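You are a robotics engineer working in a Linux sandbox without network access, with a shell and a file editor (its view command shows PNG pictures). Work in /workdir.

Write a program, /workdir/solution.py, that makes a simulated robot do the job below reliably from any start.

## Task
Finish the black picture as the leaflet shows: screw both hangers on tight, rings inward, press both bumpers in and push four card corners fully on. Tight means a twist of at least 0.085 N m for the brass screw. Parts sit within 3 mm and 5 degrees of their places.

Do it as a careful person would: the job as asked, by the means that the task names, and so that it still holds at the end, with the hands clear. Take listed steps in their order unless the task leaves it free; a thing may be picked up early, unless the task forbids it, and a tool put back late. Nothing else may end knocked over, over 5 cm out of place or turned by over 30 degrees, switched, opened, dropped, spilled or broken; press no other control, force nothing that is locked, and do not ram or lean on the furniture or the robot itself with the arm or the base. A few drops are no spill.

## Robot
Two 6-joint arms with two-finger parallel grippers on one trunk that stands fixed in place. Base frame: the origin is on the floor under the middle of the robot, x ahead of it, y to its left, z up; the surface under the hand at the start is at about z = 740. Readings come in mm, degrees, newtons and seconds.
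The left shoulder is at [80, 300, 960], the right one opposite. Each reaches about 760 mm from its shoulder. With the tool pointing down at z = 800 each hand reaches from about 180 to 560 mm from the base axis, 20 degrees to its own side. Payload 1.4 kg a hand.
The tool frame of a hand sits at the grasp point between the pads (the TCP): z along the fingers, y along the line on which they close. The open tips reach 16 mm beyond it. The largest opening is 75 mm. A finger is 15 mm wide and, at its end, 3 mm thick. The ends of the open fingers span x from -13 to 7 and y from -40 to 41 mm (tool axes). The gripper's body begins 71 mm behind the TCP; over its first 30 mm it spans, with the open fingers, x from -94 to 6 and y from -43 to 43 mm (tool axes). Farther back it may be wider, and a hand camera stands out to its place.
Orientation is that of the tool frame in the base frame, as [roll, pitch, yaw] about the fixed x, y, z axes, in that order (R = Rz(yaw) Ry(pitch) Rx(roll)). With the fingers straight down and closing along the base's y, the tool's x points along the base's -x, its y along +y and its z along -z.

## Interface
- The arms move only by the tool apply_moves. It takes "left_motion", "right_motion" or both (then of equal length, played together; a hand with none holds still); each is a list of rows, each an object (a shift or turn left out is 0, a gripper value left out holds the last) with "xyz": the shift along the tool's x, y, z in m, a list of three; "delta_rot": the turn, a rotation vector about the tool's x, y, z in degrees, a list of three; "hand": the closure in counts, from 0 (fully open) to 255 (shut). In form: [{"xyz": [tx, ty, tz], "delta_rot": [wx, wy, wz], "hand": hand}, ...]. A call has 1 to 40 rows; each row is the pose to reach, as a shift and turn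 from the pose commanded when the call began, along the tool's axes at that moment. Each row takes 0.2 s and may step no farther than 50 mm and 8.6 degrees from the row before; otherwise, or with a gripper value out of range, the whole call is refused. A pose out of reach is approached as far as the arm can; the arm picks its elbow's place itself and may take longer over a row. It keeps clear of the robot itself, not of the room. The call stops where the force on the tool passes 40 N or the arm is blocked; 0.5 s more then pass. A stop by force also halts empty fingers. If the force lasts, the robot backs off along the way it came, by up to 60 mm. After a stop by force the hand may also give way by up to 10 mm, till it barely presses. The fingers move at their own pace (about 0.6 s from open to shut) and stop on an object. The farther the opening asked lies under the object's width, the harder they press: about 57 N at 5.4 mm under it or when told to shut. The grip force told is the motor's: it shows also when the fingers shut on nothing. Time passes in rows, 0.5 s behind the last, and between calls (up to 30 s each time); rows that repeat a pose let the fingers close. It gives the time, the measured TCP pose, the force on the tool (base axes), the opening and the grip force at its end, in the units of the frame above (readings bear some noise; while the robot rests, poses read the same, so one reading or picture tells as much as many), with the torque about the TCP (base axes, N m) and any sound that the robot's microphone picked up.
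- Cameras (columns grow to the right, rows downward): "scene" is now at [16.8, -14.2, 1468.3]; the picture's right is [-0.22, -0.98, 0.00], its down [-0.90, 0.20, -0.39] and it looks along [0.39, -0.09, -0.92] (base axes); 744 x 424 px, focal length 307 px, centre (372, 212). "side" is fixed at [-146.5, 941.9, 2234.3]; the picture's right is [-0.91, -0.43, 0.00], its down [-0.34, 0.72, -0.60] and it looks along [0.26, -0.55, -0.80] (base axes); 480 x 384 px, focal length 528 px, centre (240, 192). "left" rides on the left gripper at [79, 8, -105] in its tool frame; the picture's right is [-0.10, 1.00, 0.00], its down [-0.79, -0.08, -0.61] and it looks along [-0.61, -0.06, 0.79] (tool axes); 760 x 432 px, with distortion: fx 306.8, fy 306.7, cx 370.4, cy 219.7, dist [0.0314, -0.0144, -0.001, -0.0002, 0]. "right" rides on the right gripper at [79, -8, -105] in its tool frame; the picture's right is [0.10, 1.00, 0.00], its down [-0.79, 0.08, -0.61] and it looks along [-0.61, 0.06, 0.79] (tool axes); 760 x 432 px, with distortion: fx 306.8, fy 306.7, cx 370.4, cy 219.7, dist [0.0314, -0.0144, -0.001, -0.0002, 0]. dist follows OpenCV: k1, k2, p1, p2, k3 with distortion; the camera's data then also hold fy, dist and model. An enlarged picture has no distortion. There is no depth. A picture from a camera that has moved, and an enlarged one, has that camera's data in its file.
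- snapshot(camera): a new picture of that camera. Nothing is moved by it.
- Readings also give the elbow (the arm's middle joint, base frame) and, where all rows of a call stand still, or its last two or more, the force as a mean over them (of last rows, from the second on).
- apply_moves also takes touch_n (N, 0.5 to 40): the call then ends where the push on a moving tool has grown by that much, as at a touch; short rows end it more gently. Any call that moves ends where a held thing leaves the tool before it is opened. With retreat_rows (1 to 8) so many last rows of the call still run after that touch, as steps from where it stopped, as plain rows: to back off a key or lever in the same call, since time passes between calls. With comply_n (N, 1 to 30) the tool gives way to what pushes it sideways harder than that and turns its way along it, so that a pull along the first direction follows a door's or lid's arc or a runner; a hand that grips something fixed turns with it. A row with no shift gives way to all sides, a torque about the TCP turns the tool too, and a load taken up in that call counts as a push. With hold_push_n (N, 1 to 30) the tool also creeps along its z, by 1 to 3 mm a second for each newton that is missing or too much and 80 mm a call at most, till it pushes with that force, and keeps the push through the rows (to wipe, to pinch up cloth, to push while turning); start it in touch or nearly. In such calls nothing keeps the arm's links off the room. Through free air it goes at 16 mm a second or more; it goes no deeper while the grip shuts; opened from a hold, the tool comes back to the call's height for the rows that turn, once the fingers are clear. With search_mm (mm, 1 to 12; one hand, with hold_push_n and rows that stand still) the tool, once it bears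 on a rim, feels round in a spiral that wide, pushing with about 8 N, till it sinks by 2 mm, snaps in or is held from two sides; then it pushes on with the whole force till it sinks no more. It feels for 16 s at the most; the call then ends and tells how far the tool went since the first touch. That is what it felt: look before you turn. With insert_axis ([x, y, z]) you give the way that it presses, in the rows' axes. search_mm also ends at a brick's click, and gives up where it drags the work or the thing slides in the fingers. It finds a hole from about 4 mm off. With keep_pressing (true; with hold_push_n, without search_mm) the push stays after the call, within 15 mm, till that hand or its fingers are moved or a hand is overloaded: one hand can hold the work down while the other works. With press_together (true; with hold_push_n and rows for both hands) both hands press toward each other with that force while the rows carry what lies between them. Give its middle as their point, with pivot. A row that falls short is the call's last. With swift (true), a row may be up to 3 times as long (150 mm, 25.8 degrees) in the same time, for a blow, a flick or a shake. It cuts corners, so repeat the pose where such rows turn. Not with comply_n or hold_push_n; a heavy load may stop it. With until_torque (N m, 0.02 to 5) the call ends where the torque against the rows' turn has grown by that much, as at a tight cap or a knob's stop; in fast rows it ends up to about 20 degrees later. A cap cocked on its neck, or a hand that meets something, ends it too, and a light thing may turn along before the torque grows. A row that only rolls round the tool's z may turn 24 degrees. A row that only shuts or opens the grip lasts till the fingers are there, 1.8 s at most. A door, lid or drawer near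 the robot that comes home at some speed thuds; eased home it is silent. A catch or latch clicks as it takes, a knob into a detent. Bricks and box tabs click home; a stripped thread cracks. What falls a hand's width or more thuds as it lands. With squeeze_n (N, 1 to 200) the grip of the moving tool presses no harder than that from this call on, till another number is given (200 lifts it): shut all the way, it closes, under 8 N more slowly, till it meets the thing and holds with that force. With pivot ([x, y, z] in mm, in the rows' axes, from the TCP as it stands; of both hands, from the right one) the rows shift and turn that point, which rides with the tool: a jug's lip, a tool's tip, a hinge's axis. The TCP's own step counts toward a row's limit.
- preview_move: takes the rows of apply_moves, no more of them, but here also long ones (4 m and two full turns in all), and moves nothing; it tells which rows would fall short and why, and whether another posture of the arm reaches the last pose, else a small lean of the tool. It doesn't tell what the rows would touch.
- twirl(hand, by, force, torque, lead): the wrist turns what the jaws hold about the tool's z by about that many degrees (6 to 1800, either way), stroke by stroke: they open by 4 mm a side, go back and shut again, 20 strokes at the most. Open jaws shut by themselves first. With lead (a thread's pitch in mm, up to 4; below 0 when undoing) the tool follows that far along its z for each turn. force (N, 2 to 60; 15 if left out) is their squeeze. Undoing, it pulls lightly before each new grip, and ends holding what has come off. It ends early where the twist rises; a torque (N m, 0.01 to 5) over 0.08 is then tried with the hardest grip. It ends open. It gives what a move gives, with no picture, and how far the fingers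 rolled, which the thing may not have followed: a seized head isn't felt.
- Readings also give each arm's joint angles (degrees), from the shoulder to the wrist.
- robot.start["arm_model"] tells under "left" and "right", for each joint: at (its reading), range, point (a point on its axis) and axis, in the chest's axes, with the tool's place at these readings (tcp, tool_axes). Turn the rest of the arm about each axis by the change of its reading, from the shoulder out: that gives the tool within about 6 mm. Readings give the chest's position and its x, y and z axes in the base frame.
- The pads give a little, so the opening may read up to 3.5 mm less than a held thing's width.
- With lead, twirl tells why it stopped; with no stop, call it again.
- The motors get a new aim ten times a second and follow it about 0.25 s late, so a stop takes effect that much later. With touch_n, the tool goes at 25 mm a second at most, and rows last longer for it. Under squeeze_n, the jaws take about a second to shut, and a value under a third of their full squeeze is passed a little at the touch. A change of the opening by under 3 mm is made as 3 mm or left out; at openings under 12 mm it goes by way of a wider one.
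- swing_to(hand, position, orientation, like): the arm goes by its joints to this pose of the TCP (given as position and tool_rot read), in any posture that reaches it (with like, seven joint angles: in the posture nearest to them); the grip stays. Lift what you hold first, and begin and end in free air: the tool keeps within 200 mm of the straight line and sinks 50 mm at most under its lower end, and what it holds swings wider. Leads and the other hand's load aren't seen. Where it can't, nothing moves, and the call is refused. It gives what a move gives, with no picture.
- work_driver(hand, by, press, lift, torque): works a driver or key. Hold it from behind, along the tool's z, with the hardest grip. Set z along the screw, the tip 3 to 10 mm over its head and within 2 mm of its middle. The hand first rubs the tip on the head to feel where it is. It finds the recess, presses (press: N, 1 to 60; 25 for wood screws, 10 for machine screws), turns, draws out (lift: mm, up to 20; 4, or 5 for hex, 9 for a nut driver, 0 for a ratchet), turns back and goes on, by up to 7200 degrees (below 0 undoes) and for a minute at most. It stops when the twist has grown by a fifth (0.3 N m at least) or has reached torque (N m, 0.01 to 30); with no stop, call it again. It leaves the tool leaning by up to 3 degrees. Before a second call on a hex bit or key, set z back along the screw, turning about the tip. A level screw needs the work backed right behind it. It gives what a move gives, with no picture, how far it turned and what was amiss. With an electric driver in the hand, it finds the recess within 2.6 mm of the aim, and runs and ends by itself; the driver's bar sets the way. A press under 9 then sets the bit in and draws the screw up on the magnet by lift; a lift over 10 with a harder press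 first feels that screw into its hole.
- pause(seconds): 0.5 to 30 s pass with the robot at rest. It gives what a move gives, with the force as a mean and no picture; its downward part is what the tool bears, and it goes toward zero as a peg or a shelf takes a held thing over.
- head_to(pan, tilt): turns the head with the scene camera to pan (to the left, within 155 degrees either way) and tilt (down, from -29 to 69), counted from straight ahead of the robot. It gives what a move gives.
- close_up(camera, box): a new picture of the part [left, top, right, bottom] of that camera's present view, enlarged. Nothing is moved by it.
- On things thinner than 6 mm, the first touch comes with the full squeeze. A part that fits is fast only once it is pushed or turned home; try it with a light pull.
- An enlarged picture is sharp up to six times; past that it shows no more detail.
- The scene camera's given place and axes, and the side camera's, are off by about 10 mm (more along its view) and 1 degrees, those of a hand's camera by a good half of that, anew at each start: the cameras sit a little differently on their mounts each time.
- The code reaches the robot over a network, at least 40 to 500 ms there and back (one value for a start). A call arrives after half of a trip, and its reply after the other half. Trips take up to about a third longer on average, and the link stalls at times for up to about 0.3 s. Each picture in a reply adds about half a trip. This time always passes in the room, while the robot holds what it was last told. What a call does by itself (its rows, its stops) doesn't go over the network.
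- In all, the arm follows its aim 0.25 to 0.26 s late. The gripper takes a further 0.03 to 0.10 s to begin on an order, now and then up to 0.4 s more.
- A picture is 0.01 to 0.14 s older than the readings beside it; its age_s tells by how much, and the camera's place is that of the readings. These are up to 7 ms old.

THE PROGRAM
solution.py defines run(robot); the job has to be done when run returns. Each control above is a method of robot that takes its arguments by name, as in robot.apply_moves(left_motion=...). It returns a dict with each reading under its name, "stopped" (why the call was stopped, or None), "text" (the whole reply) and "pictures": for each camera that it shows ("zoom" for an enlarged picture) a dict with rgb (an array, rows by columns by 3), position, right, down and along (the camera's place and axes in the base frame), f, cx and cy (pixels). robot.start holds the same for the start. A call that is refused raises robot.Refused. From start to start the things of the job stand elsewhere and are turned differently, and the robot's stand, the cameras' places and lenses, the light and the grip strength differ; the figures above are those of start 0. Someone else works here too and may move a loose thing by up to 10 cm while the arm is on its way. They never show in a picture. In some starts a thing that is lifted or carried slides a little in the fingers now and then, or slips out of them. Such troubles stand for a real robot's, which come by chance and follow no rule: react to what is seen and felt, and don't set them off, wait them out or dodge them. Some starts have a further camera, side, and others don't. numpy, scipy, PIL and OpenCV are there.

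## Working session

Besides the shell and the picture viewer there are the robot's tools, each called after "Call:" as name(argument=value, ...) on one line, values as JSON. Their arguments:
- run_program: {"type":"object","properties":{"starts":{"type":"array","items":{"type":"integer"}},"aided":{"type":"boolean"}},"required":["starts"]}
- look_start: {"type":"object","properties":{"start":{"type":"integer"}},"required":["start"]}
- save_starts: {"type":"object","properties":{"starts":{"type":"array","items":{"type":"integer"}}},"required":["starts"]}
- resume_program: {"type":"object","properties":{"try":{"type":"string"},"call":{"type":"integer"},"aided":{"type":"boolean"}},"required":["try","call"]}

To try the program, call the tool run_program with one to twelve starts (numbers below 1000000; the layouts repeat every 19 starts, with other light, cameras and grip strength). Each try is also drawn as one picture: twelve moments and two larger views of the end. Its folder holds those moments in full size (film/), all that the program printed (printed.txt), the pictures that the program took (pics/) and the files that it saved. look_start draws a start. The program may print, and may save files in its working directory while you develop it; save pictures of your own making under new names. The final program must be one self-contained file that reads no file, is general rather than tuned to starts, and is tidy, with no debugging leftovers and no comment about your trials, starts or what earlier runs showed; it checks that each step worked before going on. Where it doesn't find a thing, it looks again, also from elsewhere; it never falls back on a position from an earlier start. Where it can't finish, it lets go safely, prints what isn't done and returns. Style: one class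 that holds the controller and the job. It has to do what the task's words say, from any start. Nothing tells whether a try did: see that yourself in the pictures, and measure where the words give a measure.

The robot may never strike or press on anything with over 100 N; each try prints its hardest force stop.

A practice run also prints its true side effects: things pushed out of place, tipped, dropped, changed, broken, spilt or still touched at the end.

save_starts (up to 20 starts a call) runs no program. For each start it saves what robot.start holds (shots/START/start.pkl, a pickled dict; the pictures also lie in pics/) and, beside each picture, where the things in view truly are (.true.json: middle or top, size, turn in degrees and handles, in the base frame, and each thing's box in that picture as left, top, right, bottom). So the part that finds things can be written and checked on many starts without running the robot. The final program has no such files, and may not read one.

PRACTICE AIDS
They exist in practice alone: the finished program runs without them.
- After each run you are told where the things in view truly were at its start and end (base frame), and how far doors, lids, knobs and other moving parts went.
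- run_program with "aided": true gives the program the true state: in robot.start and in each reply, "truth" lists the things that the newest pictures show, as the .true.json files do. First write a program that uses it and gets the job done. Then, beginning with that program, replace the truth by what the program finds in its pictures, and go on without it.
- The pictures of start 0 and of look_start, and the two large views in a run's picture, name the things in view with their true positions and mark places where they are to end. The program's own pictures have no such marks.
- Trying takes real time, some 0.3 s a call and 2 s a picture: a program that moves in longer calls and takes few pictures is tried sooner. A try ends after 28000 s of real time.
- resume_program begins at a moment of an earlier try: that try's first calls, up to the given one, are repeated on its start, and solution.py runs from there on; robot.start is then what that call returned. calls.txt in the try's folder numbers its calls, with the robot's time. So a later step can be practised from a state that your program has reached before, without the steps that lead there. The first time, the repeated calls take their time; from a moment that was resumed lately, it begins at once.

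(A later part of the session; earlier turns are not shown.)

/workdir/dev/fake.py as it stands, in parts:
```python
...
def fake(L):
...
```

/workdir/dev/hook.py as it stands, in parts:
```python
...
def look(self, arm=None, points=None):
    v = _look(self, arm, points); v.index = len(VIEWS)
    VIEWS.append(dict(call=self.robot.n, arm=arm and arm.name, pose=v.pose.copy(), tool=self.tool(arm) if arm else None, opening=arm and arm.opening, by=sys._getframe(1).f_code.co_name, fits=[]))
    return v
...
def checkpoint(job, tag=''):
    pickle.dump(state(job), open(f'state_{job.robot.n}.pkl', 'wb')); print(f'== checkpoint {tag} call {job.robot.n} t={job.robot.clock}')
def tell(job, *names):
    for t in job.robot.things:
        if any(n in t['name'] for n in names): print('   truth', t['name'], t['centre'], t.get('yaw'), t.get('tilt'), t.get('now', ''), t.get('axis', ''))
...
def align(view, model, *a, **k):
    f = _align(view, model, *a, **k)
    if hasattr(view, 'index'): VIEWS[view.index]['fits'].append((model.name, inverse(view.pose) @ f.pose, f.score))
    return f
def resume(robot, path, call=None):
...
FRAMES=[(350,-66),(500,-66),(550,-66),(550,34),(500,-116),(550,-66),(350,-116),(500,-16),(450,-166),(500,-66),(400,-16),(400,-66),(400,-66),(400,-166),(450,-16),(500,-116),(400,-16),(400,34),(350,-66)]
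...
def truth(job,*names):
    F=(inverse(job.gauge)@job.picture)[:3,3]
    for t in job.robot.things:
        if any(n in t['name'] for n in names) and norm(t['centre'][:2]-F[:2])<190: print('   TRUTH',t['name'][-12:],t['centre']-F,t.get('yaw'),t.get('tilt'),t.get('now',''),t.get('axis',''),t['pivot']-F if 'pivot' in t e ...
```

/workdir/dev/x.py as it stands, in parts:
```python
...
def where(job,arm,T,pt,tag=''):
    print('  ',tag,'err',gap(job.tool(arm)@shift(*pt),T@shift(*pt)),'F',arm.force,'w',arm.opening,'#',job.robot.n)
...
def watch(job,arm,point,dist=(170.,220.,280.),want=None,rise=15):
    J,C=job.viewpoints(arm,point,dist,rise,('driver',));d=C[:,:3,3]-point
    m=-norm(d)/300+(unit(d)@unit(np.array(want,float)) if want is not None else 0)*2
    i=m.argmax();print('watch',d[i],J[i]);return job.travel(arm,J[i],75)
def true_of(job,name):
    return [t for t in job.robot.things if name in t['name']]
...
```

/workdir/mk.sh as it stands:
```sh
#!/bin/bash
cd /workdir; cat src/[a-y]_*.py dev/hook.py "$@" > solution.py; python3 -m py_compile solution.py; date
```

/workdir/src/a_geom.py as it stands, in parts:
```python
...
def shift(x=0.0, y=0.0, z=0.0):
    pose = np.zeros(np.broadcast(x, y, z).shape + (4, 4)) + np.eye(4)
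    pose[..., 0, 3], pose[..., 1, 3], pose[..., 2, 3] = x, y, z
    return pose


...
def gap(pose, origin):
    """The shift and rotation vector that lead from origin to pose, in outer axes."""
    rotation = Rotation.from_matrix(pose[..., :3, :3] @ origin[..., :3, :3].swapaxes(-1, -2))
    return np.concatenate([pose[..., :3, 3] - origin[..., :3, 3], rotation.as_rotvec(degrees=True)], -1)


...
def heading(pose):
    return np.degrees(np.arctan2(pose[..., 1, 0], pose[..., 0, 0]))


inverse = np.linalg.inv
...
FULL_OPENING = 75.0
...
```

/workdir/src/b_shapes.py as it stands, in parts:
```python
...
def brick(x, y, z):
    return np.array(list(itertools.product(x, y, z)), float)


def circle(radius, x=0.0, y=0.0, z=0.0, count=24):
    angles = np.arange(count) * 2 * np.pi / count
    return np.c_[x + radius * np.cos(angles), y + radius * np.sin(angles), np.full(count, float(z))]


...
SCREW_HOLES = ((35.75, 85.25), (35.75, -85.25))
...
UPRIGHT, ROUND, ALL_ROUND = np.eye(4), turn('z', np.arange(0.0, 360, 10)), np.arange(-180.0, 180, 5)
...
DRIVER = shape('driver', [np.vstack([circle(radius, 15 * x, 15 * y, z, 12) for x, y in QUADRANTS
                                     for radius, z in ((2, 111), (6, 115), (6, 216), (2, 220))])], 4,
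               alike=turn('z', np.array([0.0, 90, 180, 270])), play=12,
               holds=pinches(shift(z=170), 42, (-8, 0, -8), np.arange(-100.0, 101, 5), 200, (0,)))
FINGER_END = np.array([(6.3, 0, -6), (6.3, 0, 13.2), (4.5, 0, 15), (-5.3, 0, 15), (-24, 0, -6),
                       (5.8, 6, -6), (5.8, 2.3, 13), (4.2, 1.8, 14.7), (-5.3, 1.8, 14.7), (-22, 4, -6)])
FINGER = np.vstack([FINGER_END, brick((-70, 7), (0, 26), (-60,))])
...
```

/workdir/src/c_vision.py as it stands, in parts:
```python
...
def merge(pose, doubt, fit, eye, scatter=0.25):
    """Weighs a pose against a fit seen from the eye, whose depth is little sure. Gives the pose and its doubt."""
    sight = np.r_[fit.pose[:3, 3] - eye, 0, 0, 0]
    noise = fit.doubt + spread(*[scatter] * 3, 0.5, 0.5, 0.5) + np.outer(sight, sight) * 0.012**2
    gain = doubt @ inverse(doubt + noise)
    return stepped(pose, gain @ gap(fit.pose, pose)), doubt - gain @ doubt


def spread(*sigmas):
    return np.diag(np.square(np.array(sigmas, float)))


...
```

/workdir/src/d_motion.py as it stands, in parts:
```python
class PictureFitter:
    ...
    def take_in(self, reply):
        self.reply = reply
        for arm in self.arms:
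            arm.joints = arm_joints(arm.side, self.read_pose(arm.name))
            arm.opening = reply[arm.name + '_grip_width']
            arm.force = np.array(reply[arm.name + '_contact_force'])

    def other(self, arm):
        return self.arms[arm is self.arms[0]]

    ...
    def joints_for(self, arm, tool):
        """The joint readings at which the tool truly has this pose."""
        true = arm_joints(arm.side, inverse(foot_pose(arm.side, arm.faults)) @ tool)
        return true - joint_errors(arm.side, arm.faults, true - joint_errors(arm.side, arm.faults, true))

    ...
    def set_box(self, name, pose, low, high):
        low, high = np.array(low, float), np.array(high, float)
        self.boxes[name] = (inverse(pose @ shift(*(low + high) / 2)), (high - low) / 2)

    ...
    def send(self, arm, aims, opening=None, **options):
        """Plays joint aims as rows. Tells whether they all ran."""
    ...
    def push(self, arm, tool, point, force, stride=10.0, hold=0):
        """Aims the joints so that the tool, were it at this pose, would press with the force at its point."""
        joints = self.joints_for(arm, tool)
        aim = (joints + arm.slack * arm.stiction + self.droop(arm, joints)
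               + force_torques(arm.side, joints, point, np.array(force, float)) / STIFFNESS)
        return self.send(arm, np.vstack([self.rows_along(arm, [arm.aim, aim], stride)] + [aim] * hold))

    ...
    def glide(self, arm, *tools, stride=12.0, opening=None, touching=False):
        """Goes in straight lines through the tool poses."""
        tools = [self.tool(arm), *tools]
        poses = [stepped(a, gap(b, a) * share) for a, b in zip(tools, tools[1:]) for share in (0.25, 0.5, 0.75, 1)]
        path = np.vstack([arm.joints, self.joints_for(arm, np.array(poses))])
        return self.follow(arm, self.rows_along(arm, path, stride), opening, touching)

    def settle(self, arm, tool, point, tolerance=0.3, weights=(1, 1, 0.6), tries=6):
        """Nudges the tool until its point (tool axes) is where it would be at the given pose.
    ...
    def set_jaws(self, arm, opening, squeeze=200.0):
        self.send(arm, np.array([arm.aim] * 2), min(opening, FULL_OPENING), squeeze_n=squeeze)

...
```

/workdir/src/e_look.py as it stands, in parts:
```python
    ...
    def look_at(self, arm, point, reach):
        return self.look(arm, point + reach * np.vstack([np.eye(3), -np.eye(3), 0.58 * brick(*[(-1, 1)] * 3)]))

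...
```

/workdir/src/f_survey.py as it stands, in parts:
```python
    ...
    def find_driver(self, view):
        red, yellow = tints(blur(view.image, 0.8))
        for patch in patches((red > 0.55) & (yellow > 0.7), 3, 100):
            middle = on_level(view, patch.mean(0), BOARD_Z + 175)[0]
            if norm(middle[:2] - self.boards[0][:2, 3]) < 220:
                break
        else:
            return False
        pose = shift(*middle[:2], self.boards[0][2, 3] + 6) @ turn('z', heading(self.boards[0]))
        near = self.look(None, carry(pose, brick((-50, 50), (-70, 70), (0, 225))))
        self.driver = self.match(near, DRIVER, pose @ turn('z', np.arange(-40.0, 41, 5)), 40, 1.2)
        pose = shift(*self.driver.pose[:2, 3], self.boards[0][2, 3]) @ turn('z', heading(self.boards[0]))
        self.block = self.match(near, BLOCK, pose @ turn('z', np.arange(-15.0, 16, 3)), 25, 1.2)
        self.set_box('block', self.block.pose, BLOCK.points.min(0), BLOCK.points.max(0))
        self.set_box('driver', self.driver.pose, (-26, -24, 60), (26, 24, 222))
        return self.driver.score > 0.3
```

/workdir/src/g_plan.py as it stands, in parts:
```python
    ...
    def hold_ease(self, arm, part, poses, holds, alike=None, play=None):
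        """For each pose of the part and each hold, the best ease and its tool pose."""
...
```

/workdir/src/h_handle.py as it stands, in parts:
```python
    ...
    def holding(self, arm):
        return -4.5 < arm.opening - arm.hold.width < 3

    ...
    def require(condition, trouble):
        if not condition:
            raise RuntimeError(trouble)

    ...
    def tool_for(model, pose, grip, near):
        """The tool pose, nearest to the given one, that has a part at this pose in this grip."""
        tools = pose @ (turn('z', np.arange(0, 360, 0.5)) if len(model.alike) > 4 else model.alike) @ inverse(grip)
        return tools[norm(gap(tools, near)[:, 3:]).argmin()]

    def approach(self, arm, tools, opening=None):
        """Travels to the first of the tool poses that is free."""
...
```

View /tmp/m.png

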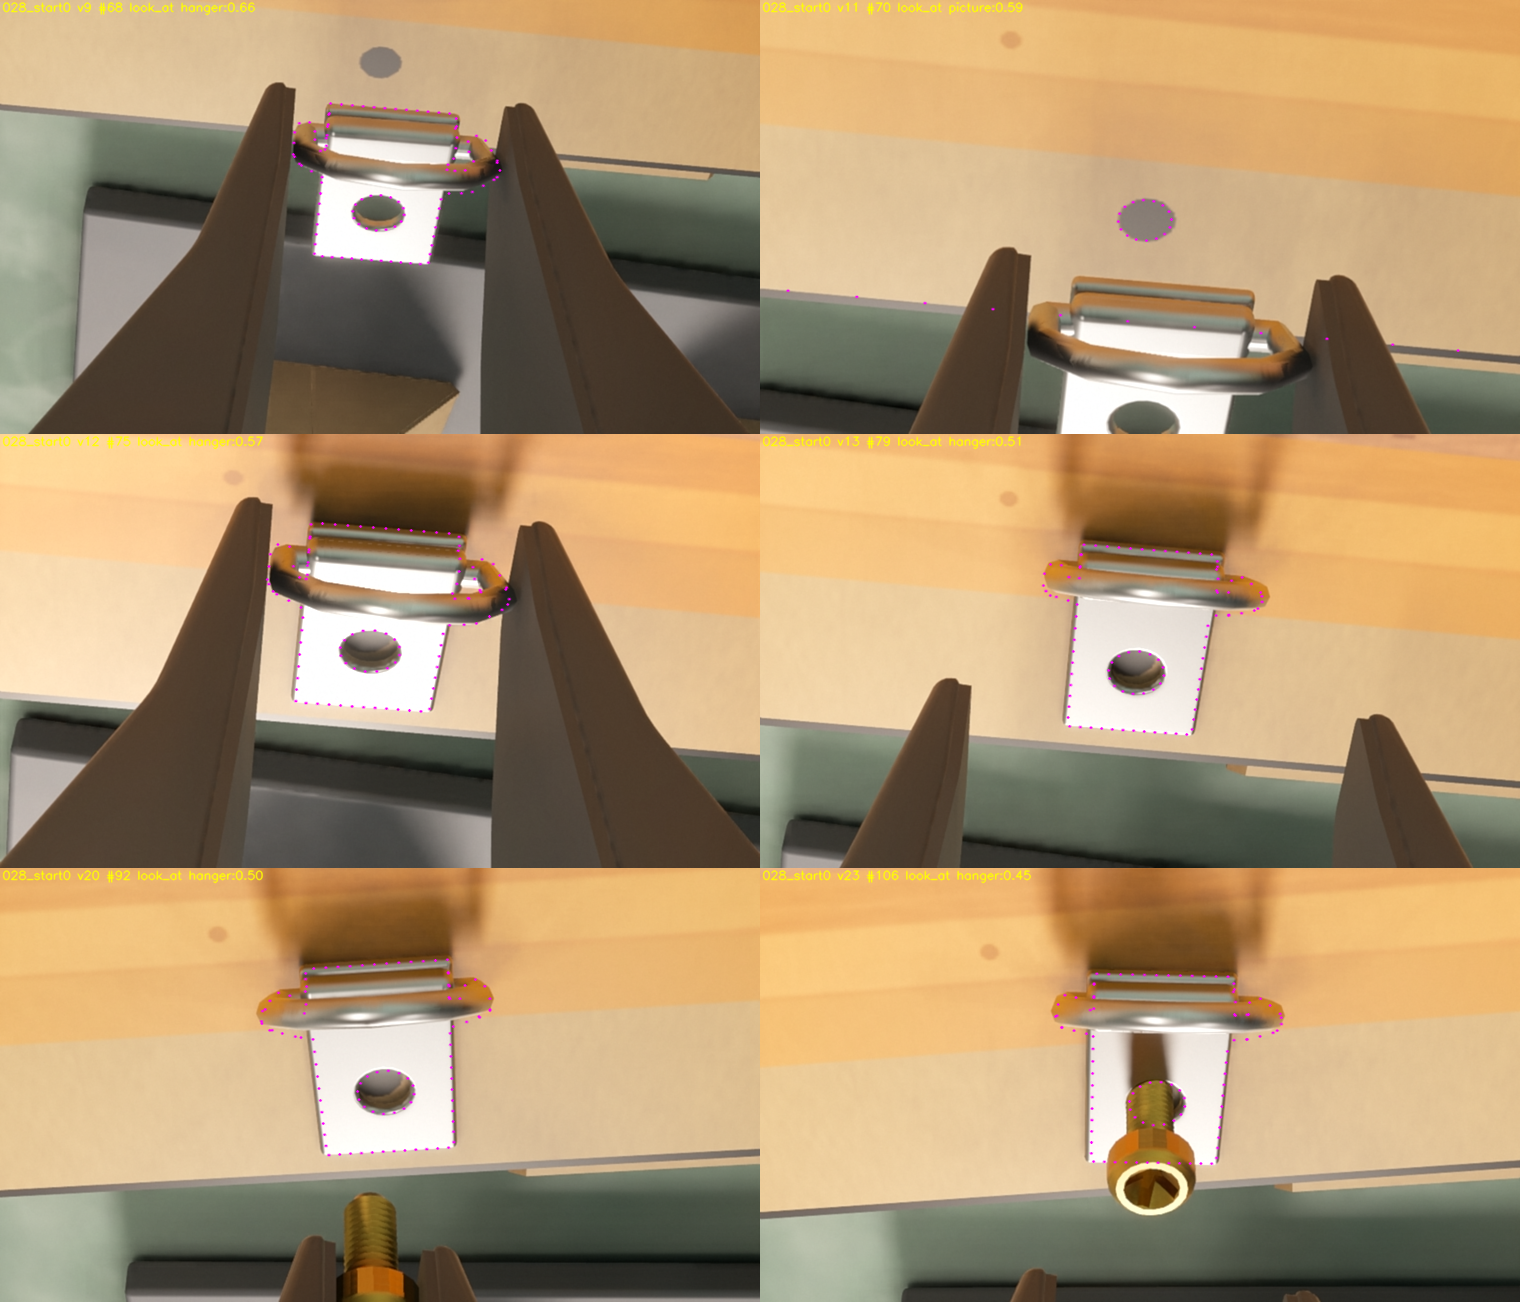

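```bash
cd /workdir && ls runs; cat runs/018_start0/out.txt | cut -c1-180 | tail -42; python3 show.py '017*' 2 0.8 0:7 raw
```

```text
002_start0
003_start0
004_start0
004_start18
004_start19
005_start0
006_start0
007_start0
007_start3
007_start5
007_start6
008_start0
008_start1
008_start2
008_start3
008_start4
008_start5
008_start6
008_start7
008_start8
008_start9
009_start1
010_start1
011_start1
012_start1
013_start0
013_start1
014_start0
015_start0
016_start0
017_start0
018_start0
019_start0
020_start0
021_start0
022_start0
023_start0
024_start0
025_start0
026_start0
027_start0
028_start0
   TRUTH brass screw [36. 84.  7.] 49.0 0   
   TRUTH  screwdriver [ 36.  85. 189.] -40.0 0   
   TRUTH driver shaft [36. 85. 85.] None None -0.1 [0.0, 0.0, 1.0] [36. 85. 36.]
    err [-1.35 -1.81  1.1  -0.58  0.14 -0.07] F [-0.2  0.1 -2.1] w 41.7 # 149
Traceback (most recent call last):
  File "solution.py", line 1121, in run
    try: experiment(spy)
         ~~~~~~~~~~^^^^^
  File "solution.py", line 1211, in experiment
    watch(job,left,G[:3,3],(280.,330.),want=(-.3,1,.4),rise=22);job.look(left);truth(job,'shaft','screw');where(job,arm,shift(z=20)@T,pt)
    ~~~~~^^^^^^^^^^^^^^^^^^^^^^^^^^^^^^^^^^^^^^^^^^^^^^^^^^^^^^
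  File "solution.py", line 1203, in watch
    i=m.argmax();print('watch',d[i],J[i]);return job.travel(arm,J[i],75)
ValueError: attempt to get argmax of an empty sequence
wall 3.677074670791626 cpu 0.449121505 views 1
```

View /tmp/m.png

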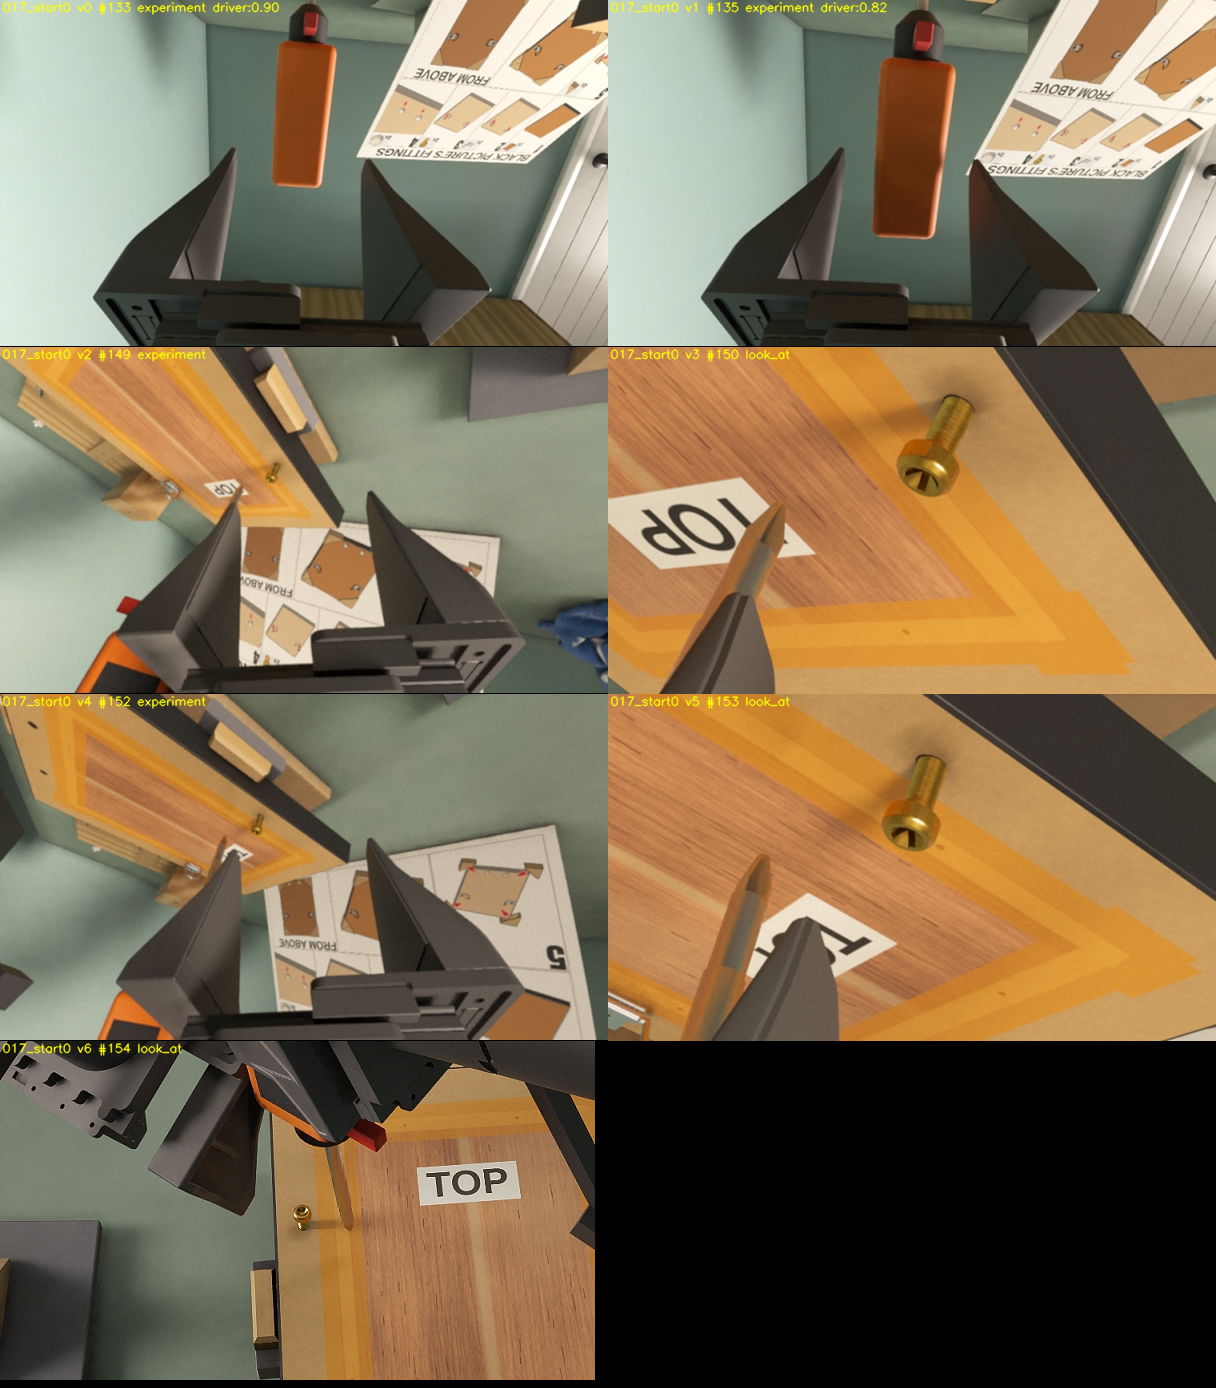

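```bash
cd /workdir && cat dev/fake.py dev/t24.py dev/lib.py; cat runs/019_start0/out.txt | cut -c1-170 | tail -50
```

```text
import glob,json,pickle,time,sys
exec(''.join(open(f).read() for f in sorted(glob.glob('/workdir/src/[a-y]_*.py')))+open('/workdir/dev/hook.py').read())
def things(L): return list({(t['name'],tuple(t['centre'])):t for f in glob.glob(f'/workdir/shots/{L}/pics/*.true.json') for t in json.load(open(f))['things']}.values())
def fake(L):
    R=Record(start=pickle.load(open(f'/workdir/shots/{L}/start.pkl','rb')),n=0);job=PictureFitter(R);T={t['name']:t for t in things(L)}
    job.picture=shift(*FRAMES[L],824);self=job
    for a in job.arms: a.joints=a.aim=np.array([52.0*a.side,-22,112,84,0,-20*a.side]);a.calibrated=True
    self.set_box('table', shift(z=TABLE_Z), (0, -1500, -60), (1500, 1500, 0))
    self.set_box('picture', self.picture, (*-PICTURE_HALF, -PICTURE_THICKNESS), (*PICTURE_HALF, 0))
    self.set_box('cradle along', self.picture, (-139, -22, -84), (139, 22, -10))
    self.set_box('cradle across', self.picture, (-22, -114, -84), (22, 114, -10))
    d=T['electric cross screwdriver'];D=shift(*d['centre'][:2],757)@turn('z',d['yaw']+90)
    job.driver=Record(name='driver',model=DRIVER,pose=D);B=D@shift(-85,30,-6);c=T.get('corner board') or dict(centre=np.mean([t['centre'] for t in things(L) if 'protector' in t['name']],0),yaw=T['corner protector']['yaw']+90);job.boards=[B,shift(*c['centre'][:2],751)@turn('z',c['yaw']+90)]
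    for m,p in zip((PARTS_BOARD,CORNER_BOARD),job.boards): self.set_box(m.name,p,m.points.min(0),m.points.max(0))
    self.set_box('rack', self.boards[0], (-21, -94, 0), (9, 79, 7))
    self.set_box('fence', self.picture, (-600, -900, -200), (800, -590, 800))
    l=T.get('hanger leaflet');LP=shift(*l['centre'][:2],740)@turn('z',l['yaw']+90)@shift(-78) if l else job.picture@shift(240,0,-84)
    self.set_box('leaflet', LP @ LEAFLET_LEAN, (-4, -220, 0), (60, 220, 308))
    self.set_box('block', D@shift(z=-6), BLOCK.points.min(0), BLOCK.points.max(0))
    self.set_box('driver', D, (-26, -24, 60), (26, 24, 222))
    true_parts(job,L)
    return job
exec(open('/workdir/dev/fake.py').read())
EN,EC=corner_entries();print(len(EN))
def slots(job):
    for h in SCREW_HOLES: yield HANGER,(job.picture@shift(*h)@turn('z',-90*np.sign(h[1]))),None
    for h in SCREW_HOLES: yield SCREW,(job.picture@shift(*h,-1)),None
    for h in BUMPER_HOLES: yield BUMPER,(job.picture@shift(*h,-4)),None
    for q in ((1,1),(1,-1),(-1,1),(-1,-1)): yield CORNER,job.picture@corner_seat(q),1
for L in map(int,sys.argv[1:]):
    job=fake(L);print(L,FRAMES[L])
    for m,G,c in slots(job):
        C=[p for p in job.parts if p.model is m and not p.done]
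        if not C: continue
        p=C[0];s=f'   {p.name}:';t=time.time()
        for k in range(4):
            mv=job.next_move(p,*((G@EN,EC) if c else ([G],[0])))
            if mv.merit<=0: s+=' STUCK';break
            s+=f' {mv.arm.name[0]} w{mv.hold.width:.0f} p{mv.hold.pitch:.0f} {mv.merit:.2f}'
            if mv.rest is None:
                if c: s+=str((gap(inverse(G)@mv.poses[1],np.eye(4))[[0,2,4]]).round())
                break
            p.pose=mv.rest;p.relays+=1;s+=' '+str(carry(inverse(job.picture)@p.pose,m.middle)[:2].round().astype(int))+' >'
        p.pose=G;p.done=True;print(s,f'({time.time()-t:.1f}s)')
import glob,os,sys,json,pickle,time
if os.path.exists("/tmp/m.png"): os.remove("/tmp/m.png")
for _f in ('a_geom','b_shapes','c_vision'): exec(open(f'/workdir/src/{_f}.py').read())
np.set_printoptions(precision=2,suppress=True,linewidth=200)
def loadpic(f):
    p=json.load(open(f[:-4]+'.json'));p['rgb']=cv2.imread(f)[:,:,::-1].copy();return p
def given(p): return pose_of(p['position'],np.array([p['right'],p['down'],p['along']]).T)
def loadview(f):
    p=loadpic(f);return view_of(p,given(p))
def draw(view,items,scale=1):
    im=cv2.resize(np.clip(view.image,0,255).astype(np.uint8),None,fx=scale,fy=scale,interpolation=cv2.INTER_CUBIC)
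    for model,pose in items:
        pts,n,_=outline(view,model,pose)
        for u in (project(view,carry(pose,pts))+.5)*scale-.5:
            if abs(u).max()<1e4: cv2.circle(im,(int(u[0]*16),int(u[1]*16)),12,(255,0,255),-1,cv2.LINE_AA,4)
    return im
def tile(ims,cols,out):
    h=max(i.shape[0] for i in ims);w=max(i.shape[1] for i in ims);M=np.zeros((h*((len(ims)+cols-1)//cols),w*cols,3),np.uint8)
    for k,i in enumerate(ims): M[k//cols*h:k//cols*h+i.shape[0],k%cols*w:k%cols*w+i.shape[1]]=i
    cv2.imwrite(out,M[:,:,::-1])
def runviews(d):
    V=pickle.load(open(f'/workdir/runs/{d}/views.pkl','rb'))
    F=sorted(glob.glob(f"/workdir/runs/{d}/pics/*.png"),key=lambda f:int(f.split('/')[-1].split('_')[0]))[-len(V):]
    def get(i):
        v=loadview(F[i]);v.pose=V[i]['pose'].copy();v.info=V[i];return v
    get.n=len(V);get.V=V
    return get
from scipy.spatial import cKDTree
def handview(G,i,name=None):
    v=G(i);T=v.info['tool']
    if T is not None: hide(v,[carry(T,p) for p in [(FINGER+(0,v.info['opening']/2,0))*(1,s,1) for s in (1,-1)]+[PALM]],3)
    fits=[f for f in v.info['fits'] if name in (None,f[0])]
    if fits: v.fit=v.pose@max(fits,key=lambda f:f[2])[1]
    return v
def fit_shape(make,x0,sig,views,doubt,reaches=(10,7,5,3,3),out='/tmp/m.png',cols=3,crop=170):
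    names=list(x0);x=np.array([x0[k] for k in names],float);xp=x.copy();sig=np.array([sig.get(k,1.) for k in names]);poses=[v.fit for v in views];n=len(x)
    for reach in reaches:
        M=make(**dict(zip(names,x)));A=[];b=[];sc=[]
        for j,v in enumerate(views):
            f=align(v,M,poses[j],doubt,(reach*1.5,reach,reach/2+1));poses[j]=f.pose;sc.append(f.score)
            pts,nr,sh=outline(v,M,f.pose,.5);px=project(v,carry(f.pose,pts));k=in_view(v,px)
            o,c=nearest_edges(v,px[k],nr[k],sh[k],reach);px,nr=px[k],nr[k]
            def D(M,P):
                p,m,_=outline(v,M,P,.1);p=project(v,carry(P,p));i=cKDTree(np.c_[p,m*10]).query(np.c_[px,nr*10])[1]
                return ((p[i]-px)*m[i]).sum(1)
            d0=D(M,f.pose);J=np.zeros((len(px),n+6*len(views)))
            for i in range(n): J[:,i]=np.clip((D(make(**dict(zip(names,x+.05*np.eye(n)[i]))),f.pose)-d0)/.05,-30,30)
            for i in range(6): J[:,n+6*j+i]=np.clip((D(M,stepped(f.pose,.05*np.eye(6)[i]))-d0)/.05,-30,30)
            w=np.sqrt(c)/(1+(o/(reach*.4))**2)/3;A.append(J*w[:,None]);b.append(o*w)
            J=np.zeros((6,n+6*len(views)));J[:,n+6*j:n+6*j+6]=whitener(doubt);A.append(J);b.append(-whitener(doubt)@gap(f.pose,v.fit))
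        J=np.zeros((n,n+6*len(views)));J[:,:n]=np.diag(1/sig);A.append(J);b.append((xp-x)/sig)
        s=np.linalg.lstsq(np.vstack(A),np.concatenate(b),rcond=None)[0];x=x+s[:n];poses=[stepped(p,s[n+6*j:n+6*j+6]) for j,p in enumerate(poses)]
    print(np.array(sc),{k:round(float(a),2) for k,a in zip(names,x)});print(np.array([gap(p,v.fit) for p,v in zip(poses,views)]))
    M=make(**dict(zip(names,x)));ims=[]
    for v,p in zip(views,poses):
        a=aimed_view(v,carry(p,M.middle),M.radius*1.1,M.radius*1.1/crop/1.4);ims.append(draw(a,[(M,p)]))
    tile(ims,cols,out)
   TRUTH  screwdriver [ 36.  85. 189.] -40.0 0   
   TRUTH driver shaft [36. 85. 85.] None None -0.1 [0.0, 0.0, 1.0] [36. 85. 36.]
    err [-1.35 -1.81  1.1  -0.58  0.14 -0.07] F [-0.2  0.1 -2.1] w 41.7 # 149
watch [-86.79 238.46 118.33] [ -9.61  -1.07 122.39  28.21 -46.01 -21.05]
   TRUTH brass screw [36. 84.  7.] 49.0 0   
   TRUTH  screwdriver [ 36.  85. 189.] -40.0 0   
   TRUTH driver shaft [36. 85. 85.] None None -0.1 [0.0, 0.0, 1.0] [36. 85. 36.]
    err [-1.45 -1.81  0.9  -0.58  0.14 -0.07] F [ 0.  -0.9 -2.9] w 41.7 # 151
0.4377568334721112
[-1.  1.  2.]
== checkpoint  call 160 t=209.1
   2 err [-2.17 -2.04 -0.57 -0.19 -0.06  0.46] F [-1.5 -1.2 -1.3] w 41.7 # 161
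   TRUTH brass screw [36. 84.  7.] 57.0 1   
   TRUTH  screwdriver [ 34.  82. 168.] -40.0 0   
   TRUTH driver shaft [34. 82. 64.] None None -0.1 [0.0, 0.0, 1.0] [34. 82. 15.]
[-0.01, 0.05, -0.03] 212.0
   5 err [-4.13 -0.85 -1.96 -0.23  0.19  0.53] F [-3.1 -3.2  0.4] w 41.7 # 163
   TRUTH brass screw [36. 84.  7.] 15.0 0   
   TRUTH  screwdriver [ 33.  83. 168.] -40.0 0   
   TRUTH driver shaft [33. 83. 64.] None None -47.9 [0.0, 0.0, 1.0] [33. 83. 15.]
[0.05, 0.06, 0.08] 215.0
   8 err [-1.8  -1.71 -4.53 -0.46 -0.03  0.19] F [0.4 0.7 2. ] w 41.7 # 165
   TRUTH brass screw [36. 84.  6.] -81.0 0   
   TRUTH  screwdriver [ 34.  84. 165.] -40.0 0   
   TRUTH driver shaft [35. 84. 62.] None None -153.6 [-0.01, 0.0, 1.0] [36. 84. 12.]
[0.35, -0.28, 0.0] 217.7
   12 err [-1.82 -2.85 -6.95 -0.79  0.21  0.4 ] F [1.5 2.7 5.6] w 41.7 # 167
   TRUTH brass screw [36. 84.  5.] -31.0 0   
   TRUTH  screwdriver [ 35.  84. 164.] -40.0 0   
   TRUTH driver shaft [35. 84. 60.] None None -465.9 [-0.01, 0.0, 1.0] [36. 84. 11.]
[0.43, -0.39, -0.01] 220.5
   >> #169 stops so far: 1
   >> #169 stopped in row 9 (right hand): the arm was blocked; the commanded pose is now the measured one
   16 err [ 1.4   0.92 -7.05 -0.15 -0.42  0.34] F [-0.3 -1.4  0.5] w 41.9 # 169
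   TRUTH brass screw [36. 84.  0.] 9.0 0   
   TRUTH  screwdriver [ 36.  86. 161.] -39.0 1   
   TRUTH driver shaft [37. 86. 58.] None None -1521.9 [-0.01, 0.0, 1.0] [38. 86.  8.]
[0.03, -0.06, 0.01] 223.9
   >> #171 heard: click
   >> #171 stops so far: 2
   >> #171 stopped in row 17 (right hand): the arm was blocked; the commanded pose is now the measured one
   16 err [ -1.88  -2.73 -12.88  -1.18  -0.36   1.86] F [ 0.6 -0.4 -2. ] w 41.7 # 171
   TRUTH brass screw [36. 84. -3.] 41.0 0   
   TRUTH  screwdriver [ 32.  85. 155.] -38.0 1   
   TRUTH driver shaft [35. 84. 52.] None None -2357.0 [-0.02, 0.01, 1.0] [36. 84.  2.]
[0.23, -0.21, 0.07] 228.9
== checkpoint  call 172 t=228.9
wall 77.38483810424805 cpu 0.802597907 views 10
```

```bash
cd /workdir && python3 - <<'E'
import re
s=open('src/b_shapes.py').read()
s=s.replace("""np.arange(-100.0, 101, 5), 200, (0,)))
""","""np.arange(-100.0, 101, 5), 200, (0,)))
DRIVER.few = np.vstack([DRIVER.few, brick((0,), (0,), range(0, 100, 12)), circle(28, z=100, count=8)])
""")
open('src/b_shapes.py','w').write(s)
s=open('src/f_survey.py').read()
s=s.replace("""        pose = shift(*self.driver.pose[:2, 3], self.boards""","""        self.driver.name, self.driver.model = 'driver', DRIVER
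        pose = shift(*self.driver.pose[:2, 3], self.boards""")
open('src/f_survey.py','w').write(s)
E
cat > src/j_driver.py <<'E'
    # ------------------------------------------------------------ the driver

    def driver_hold(self):
        """The arm, hold and tool pose with which the driver gets from its block to both screws."""
        driver, choices = self.driver, []
        heads = np.array([self.picture @ shift(*hole, z) for hole in SCREW_HOLES for z in (0, 15)])
        for arm in self.arms:
            at_work = self.hold_ease(arm, driver, heads, DRIVER.holds, ROUND, 0)[0].min(0)
            for hold, ease in zip(DRIVER.holds, at_work):
                for tool in driver.pose @ DRIVER.alike @ inverse(hold.grip) if ease > 0 else ():
                    way = np.array([tool, tool @ shift(z=-55), shift(z=85) @ tool])
                    at_block = self.ease(arm, way, FULL_OPENING, ('driver',)).min()
                    choices.append((min(ease, at_block) + 0.1 * (ease + at_block), arm, hold, tool))
        self.require(choices and max(choice[0] for choice in choices) > 0, 'no hold gets the driver to the screws')
        return max(choices, key=lambda choice: choice[0])

    def take_driver(self):
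        """Draws the driver out of its block. Gives the arm that holds it."""
        driver = self.driver
        _, arm, hold, tool = self.driver_hold()
        self.approach(arm, tool @ shift(z=np.array([-90.0, -75, -60, -52])), FULL_OPENING)
        doubt = spread(6, 6, 3, 1, 1, 5)
        for distance in (45, 0):
            view = self.look(arm)
            fit = align(view, DRIVER, driver.pose, spread(5, 5, 3, 0.7, 0.7, 4), (10, 6, 3, 2))
            print('   driver', gap(fit.pose, driver.pose), round(fit.score, 2), 'v', view.index)  # DEV
            self.require(fit.score > 0.5, 'the driver is not where it was')
            driver.pose, doubt = merge(driver.pose, doubt, fit, view.pose[:3, 3])
            tool = self.tool_for(DRIVER, driver.pose, hold.grip, tool)
            self.glide(arm, tool @ shift(z=-distance))
        self.settle(arm, tool, (0, 0, 0), 0.7, (1, 1, 1), 10)
        self.set_jaws(arm, 0)
        self.send(arm, np.array([arm.aim] * 2))
        arm.held, arm.hold, arm.grip, arm.weight = driver, hold, inverse(self.tool(arm)) @ driver.pose, 3.0
        self.require(self.holding(arm), 'the fingers missed the driver')
        for height in (0, 10, 30, 85):
            self.push(arm, shift(z=height) @ tool, arm.grip[:3, 3], (0, 0, 0))
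            where(self, arm, shift(z=height) @ tool, arm.grip[:3, 3]); tell(self, 'shaft', 'block')  # DEV
        del self.boxes['driver']
        return arm

E
cat > dev/t26.py <<'E'
exec(open('/workdir/dev/fake.py').read())
for L in range(19):
    job=fake(L);t=time.time()
    try:
        m,arm,h,T=job.driver_hold();print(L,FRAMES[L],job.driver.pose[:2,3],round(float(heading(job.driver.pose))),arm.name,h.pitch,round(m,2),job.joints_for(arm,T).round(),round(time.time()-t,1))
    except RuntimeError as e: print(L,e)
E
python3 dev/t26.py
```

```text
0 (350, -66) [ 430. -410.] 0 right -35.0 1.46 [-20.   6. 116.  23.  11.  16.] 0.5
1 (500, -66) [ 572. -413.] -6 right -55.0 1.42 [-14.  24. 105.  -5.   7.   5.] 0.2
2 (550, -66) [ 615. -417.] -1 right -65.0 1.39 [-15.  31. 102. -19.  13.   6.] 0.1
3 (550, 34) [ 630. -310.] 0 right -75.0 1.33 [ -1.  32. 111. -39.   1.   0.] 0.1
4 (500, -116) [ 580. -460.] 0 right -50.0 1.43 [-21.  31.  91.   9.  16.  14.] 0.2
5 (550, -66) [ 639. -426.] 0 right -65.0 1.39 [-16.  36.  94. -16.  14.   7.] 0.1
6 (350, -116) [ 430. -460.] 0 right -30.0 1.47 [-26.  13. 105.  33.  13.  23.] 0.4
7 (500, -16) [ 580. -360.] 0 right -60.0 1.41 [ -9.  23. 111. -15.   7.   4.] 0.2
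8 (450, -166) [ 530. -510.] 0 right -45.0 1.44 [-29.  28.  91.  18.  20.  21.] 0.3
9 (500, -66) [ 573. -418.] -1 right -55.0 1.42 [-16.  25. 104.  -4.  12.   9.] 0.2
10 (400, -16) [ 486. -368.] -4 right -45.0 1.44 [-10.   9. 118.   6.   4.   4.] 0.3
11 (400, -66) [ 476. -422.] -2 right -40.0 1.45 [-19.  13. 111.  16.  11.  13.] 0.4
12 (400, -66) [ 480. -410.] 0 right -40.0 1.45 [-18.  13. 111.  17.  11.  14.] 0.4
13 (400, -166) [ 487. -509.] 2 right -40.0 1.45 [-31.  23.  96.  24.  21.  26.] 0.4
14 (450, -16) [ 539. -376.] -1 right -55.0 1.42 [-11.  17. 116.  -8.   8.   6.] 0.2
15 (500, -116) [ 580. -460.] 0 right -50.0 1.43 [-21.  31.  91.   9.  16.  14.] 0.2
16 (400, -16) [ 480. -360.] 0 right -45.0 1.44 [-10.   8. 120.   7.   7.   7.] 0.3
17 (400, 34) [ 482. -311.] 0 right -55.0 1.42 [ -2.   4. 131. -12.   2.   1.] 0.3
18 (350, -66) [ 430. -410.] 0 right -35.0 1.46 [-20.   6. 116.  23.  11.  16.] 0.4
```

```bash
cd /workdir && sed -i 's/holds=pinches(shift(z=170), 42, (-8, 0, -8), np.arange(-100.0, 101, 5), 200, (0,)))/holds=pinches(shift(z=172), 42, (-6, 0, -4), np.arange(-90.0, -34, 5), 200, (0,)))/' src/b_shapes.py && cat > dev/e23.py <<'E'
def experiment(robot):
    job=resume(robot,'028_start0/state_178.pkl');P={p.name:p for p in job.parts};job.driver.name='driver';job.driver.model=DRIVER
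    truth(job,'hanger','screw','frame')
    arm=job.take_driver();left=job.other(arm);pt=arm.grip[:3,3]
    G=job.picture@shift(*SCREW_HOLES[0],15)
    hold=Record(grip=arm.grip,width=42)
    e,t=job.hold_ease(arm,job.driver,[G],[hold],ROUND,0);T=t[0,0];print(e)
    job.approach(arm,[shift(z=14)@T,shift(z=25)@T]);where(job,arm,shift(z=14)@T,pt);truth(job,'shaft','brass','hanger')
    job.look();job.look_at(None,job.block.pose[:3,3]+(0,0,70),50);job.look_at(None,G[:3,3],40)
    job.set_box('driver',G,(-30,-30,0),(30,30,250))
    watch(job,left,G[:3,3],(230.,280.,330.),want=(-.1,1,.4),rise=22);job.look(left);job.look_at(left,G[:3,3]+(0,0,10),30);truth(job,'shaft','brass','hanger')
    job.T=T;checkpoint(job)
    scr=min(true_of(job,'brass'),key=lambda t:-t['centre'][1])['centre']
    def off(): return np.array(true_of(job,'shaft')[0]['pivot'])-scr-(0,0,8)
    T=shift(*-off())@job.tool(arm)
    job.glide(arm,shift(z=3)@T);print(job.settle(arm,shift(z=2)@T,pt,.5,(1,1,.3),10))
    job.look_at(left,G[:3,3],20);print(off());job.look_at(None,G[:3,3],20);job.T=T;checkpoint(job)
    job.glide(arm,shift(z=-4)@T,stride=3,touching=True);where(job,arm,T,pt);job.look_at(left,G[:3,3],20);truth(job,'shaft','brass')
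    for F in (4,8,12,14,14):
        z=min(-3,gap(job.tool(arm)@shift(*pt),T@shift(*pt))[2]+F*.15)
        job.push(arm,shift(z=z)@T,pt,(0,0,-F),hold=3);where(job,arm,T,pt,F);job.look_at(left,G[:3,3],20);truth(job,'shaft','brass','hanger');print(job.reply['right_wrist_torque'],robot.clock)
        job.take_in(robot.pause(seconds=3));truth(job,'shaft')
    checkpoint(job)
E
./mk.sh dev/x.py dev/e23.py
```

```text
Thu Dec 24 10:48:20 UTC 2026
```

Call:
resume_program(try="028_start0", call=178, aided=true)

```text
start 0: the program ran to its end; ended at 297 s after 44 calls; force stops 0; side effects: hang tools power is still touched; picture: runs/029_start0/film.png
truly, at the start (base frame, mm): corner protector middle [275.0, 308.0, 754.0], turned 175.0 degrees; corner protector middle [267.0, 208.0, 754.0], turned 175.0 degrees; corner protector middle [382.0, 199.0, 754.0], turned 175.0 degrees; corner protector middle [391.0, 298.0, 754.0], turned 175.0 degrees; strap hanger middle [227.0, -336.0, 762.0], turned 23.0 degrees; strap hanger middle [274.0, -434.0, 762.0], turned 14.0 degrees; brass screw middle [311.0, -306.0, 759.0], turned 37.0 degrees; wall bumper middle [441.0, -325.0, 759.0], turned -62.0 degrees; brass screw middle [408.0, -333.0, 759.0], turned 83.0 degrees; wall bumper middle [249.0, -518.0, 748.0], turned -101.0 degrees; electric cross screwdriver middle [430.0, -410.0, 910.0], turned -90.0 degrees; way bar (green end pushed in: it drives in; red: o middle [425.0, -410.0, 859.0], slid to 5.0 (shut -5.0, open 5.0); black picture frame middle [350.0, -66.0, 813.0], turned -90.0 degrees; corner board middle [329.0, 253.0, 745.0], turned -95.0 degrees; electric cross screwdriver shaft middle [430.0, -411.0, 806.0], turned to -0.0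 degrees (shut 0.0, open 360.0); picture cradle middle [350.0, -66.0, 777.0], turned -90.0 degrees
truly, at the end (base frame, mm): corner protector middle [275.0, 308.0, 754.0], turned 175.0 degrees; corner protector middle [267.0, 208.0, 754.0], turned 175.0 degrees; corner protector middle [382.0, 199.0, 754.0], turned 175.0 degrees; corner protector middle [391.0, 298.0, 754.0], turned 175.0 degrees; strap hanger middle [384.0, -8.0, 835.0], turned -88.0 degrees; strap hanger middle [385.0, -126.0, 835.0], turned 88.0 degrees; brass screw middle [385.0, 18.0, 821.0], turned 64.0 degrees; wall bumper middle [441.0, -325.0, 759.0], turned -62.0 degrees; wall bumper middle [249.0, -518.0, 748.0], turned -101.0 degrees; electric cross screwdriver middle [384.0, 19.0, 979.0], turned -39.0 degrees; way bar (green end pushed in: it drives in; red: o middle [381.0, 15.0, 929.0], slid to 5.0 (shut -5.0, open 5.0); electric cross screwdriver shaft middle [385.0, 18.0, 875.0], turned to -2242.4 degrees (shut 0.0, open 360.0); black picture frame middle [350.0, -67.0, 813.0], turned -90.0 degrees; picture cradle middle [350.0, -67.0, 777.0], turned -90.0 degrees; corner board middle [329.0, 253.0, 745.0], turned -95.0 degrees; hanger leaflet middle [669.0, -67.0, 873.0], turned -100.0 degrees
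truly, parts that move: way bar (green end pushed in: it drives in; red: o slides from -5 (shut) to 5 (open) mm: 5 at the start, 5 to 5 on the way, 5 at the end; electric cross screwdriver shaft turns from 0 (shut) to 360 (open) degrees: -0 at the start, -2242.4 to -0 on the way, -2242.4 at the end
```

```bash
cd /workdir && cat runs/029_start0/out.txt | cut -c1-170
```

```text
   TRUTH strap hanger [35. 59. 11.] -88.0 0   
   TRUTH strap hanger [ 36. -60.  11.] 89.0 60   
   TRUTH icture frame [  0.  -1. -11.] -90.0 0   
   driver [ 1.57  0.72  2.41 -0.64 -0.18  0.94] 0.89 v 0
   driver [-1.    0.73  1.7  -0.1   0.03 -0.04] 0.89 v 1
    err [ 1.54  0.33  1.41 -0.05 -0.46 -0.09] F [-5.   1.4 -4.4] w 41.9 # 191
   truth electric cross screwdriver shaft [430.0, -411.0, 806.0] None None -0.0 [0.0, 0.01, 1.0]
   truth tool block [430.0, -411.0, 786.0] -90.0 0  
    err [ 1.27 -0.13 -0.43  0.05 -0.07 -0.14] F [ 0.   0.2 -3.6] w 41.9 # 192
   truth electric cross screwdriver shaft [430.0, -411.0, 814.0] None None -0.0 [0.01, 0.01, 1.0]
   truth tool block [430.0, -411.0, 786.0] -90.0 0  
    err [ 0.76  0.84 -1.31  0.06 -0.06 -0.14] F [ 0.3 -0.5 -4.2] w 41.9 # 193
   truth electric cross screwdriver shaft [429.0, -410.0, 834.0] None None -0.0 [0.01, 0.01, 1.0]
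   truth tool block [429.0, -411.0, 786.0] -90.0 0  
    err [-1.89  1.14 -2.39  0.25  0.52 -0.23] F [ 0.  -1.1 -4.9] w 41.9 # 194
   truth electric cross screwdriver shaft [428.0, -410.0, 887.0] None None 0.0 [0.02, 0.01, 1.0]
   truth tool block [429.0, -411.0, 786.0] -90.0 0  
[[1.22]]
    err [-0.71 -1.04 -3.99 -0.37  0.73 -0.34] F [ 0.7  1.  -1.3] w 41.7 # 195
   TRUTH strap hanger [35. 59. 11.] -88.0 0   
   TRUTH strap hanger [ 36. -60.  11.] 89.0 60   
   TRUTH driver shaft [37. 85. 72.] None None 0.0 [0.0, 0.0, 1.0] [37. 84. 23.]
watch [  0.   208.45  97.2 ] [-15.26  23.09  97.    44.9  -50.53 -41.59]
   TRUTH strap hanger [35. 59. 11.] -88.0 0   
   TRUTH strap hanger [ 36. -60.  11.] 89.0 60   
   TRUTH brass screw [35. 84.  7.] 65.0 0   
   TRUTH driver shaft [37. 84. 72.] None None 0.0 [0.0, 0.01, 1.0] [37. 84. 23.]
== checkpoint  call 201 t=261.0
0.4357956072591053
[1. 0. 2.]
== checkpoint  call 205 t=263.8
    err [ 0.21  0.53 -1.53  0.2  -0.08  0.09] F [1.4 1.1 0. ] w 41.7 # 206
   TRUTH brass screw [35. 84.  7.] 65.0 0   
   TRUTH driver shaft [35. 84. 62.] None None -0.0 [0.0, 0.01, 1.0] [35. 84. 13.]
   4 err [-1.3   0.72 -2.55  0.2  -0.08 -0.01] F [1.2 0.7 3.2] w 41.7 # 208
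   TRUTH strap hanger [35. 59. 11.] -88.0 0   
   TRUTH strap hanger [ 36. -60.  11.] 89.0 60   
   TRUTH brass screw [35. 84.  7.] 63.0 0   
   TRUTH driver shaft [35. 84. 62.] None None -0.0 [0.0, 0.0, 1.0] [35. 84. 13.]
[-0.07, 0.03, 0.0] 268.6
   TRUTH driver shaft [35. 84. 62.] None None -0.0 [0.0, 0.0, 1.0] [35. 84. 13.]
   8 err [-1.61  0.05 -3.65 -0.07  0.07  0.03] F [2.4 0.9 2.3] w 41.7 # 211
   TRUTH strap hanger [35. 59. 11.] -88.0 0   
   TRUTH strap hanger [ 36. -60.  11.] 89.0 60   
   TRUTH brass screw [35. 84.  6.] -67.0 0   
   TRUTH driver shaft [35. 84. 62.] None None -132.2 [0.0, 0.0, 1.0] [35. 84. 12.]
[0.06, -0.16, 0.01] 274.9
   TRUTH driver shaft [35. 84. 61.] None None -226.0 [0.0, 0.0, 1.0] [35. 84. 12.]
   12 err [-1.26 -1.5  -6.32 -0.15  0.27  0.08] F [1.2 1.4 5.5] w 41.7 # 214
   TRUTH strap hanger [35. 59. 11.] -88.0 0   
   TRUTH strap hanger [ 36. -60.  11.] 89.0 60   
   TRUTH brass screw [35. 84.  4.] -166.0 0   
   TRUTH driver shaft [35. 84. 59.] None None -593.7 [0.0, 0.0, 1.0] [35. 84. 10.]
[0.16, -0.2, -0.01] 281.2
   TRUTH driver shaft [35. 84. 58.] None None -993.6 [0.0, 0.0, 1.0] [35. 84.  9.]
   14 err [ -2.35  -1.52 -11.13  -0.5    0.49   0.12] F [1.7 0.2 7. ] w 41.9 # 217
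   TRUTH strap hanger [35. 59. 11.] -88.0 0   
   TRUTH strap hanger [ 36. -60.  11.] 89.0 60   
   TRUTH brass screw [35. 84.  0.] -94.0 0   
   TRUTH driver shaft [35. 84. 55.] None None -1605.7 [0.0, 0.01, 1.0] [35. 84.  6.]
[0.16, -0.14, 0.03] 287.3
   TRUTH driver shaft [35. 84. 52.] None None -2235.0 [0.01, 0.01, 1.0] [35. 84.  2.]
   >> #220 heard: click
   14 err [ -2.39  -2.42 -15.21  -0.7    0.08   2.14] F [ 0.6  0.8 12.2] w 41.9 # 220
   TRUTH strap hanger [34. 58. 11.] -88.0 0   
   TRUTH strap hanger [ 35. -60.  11.] 88.0 60   
   TRUTH brass screw [35. 84. -3.] 64.0 0   
   TRUTH driver shaft [35. 84. 51.] None None -2242.4 [-0.01, 0.01, 1.0] [35. 84.  2.]
[-0.05, 0.03, 0.38] 293.0
   TRUTH driver shaft [35. 84. 51.] None None -2242.4 [-0.01, 0.01, 1.0] [35. 84.  2.]
== checkpoint  call 222 t=297.1
wall 148.3056890964508 cpu 1.536322248 views 15
```

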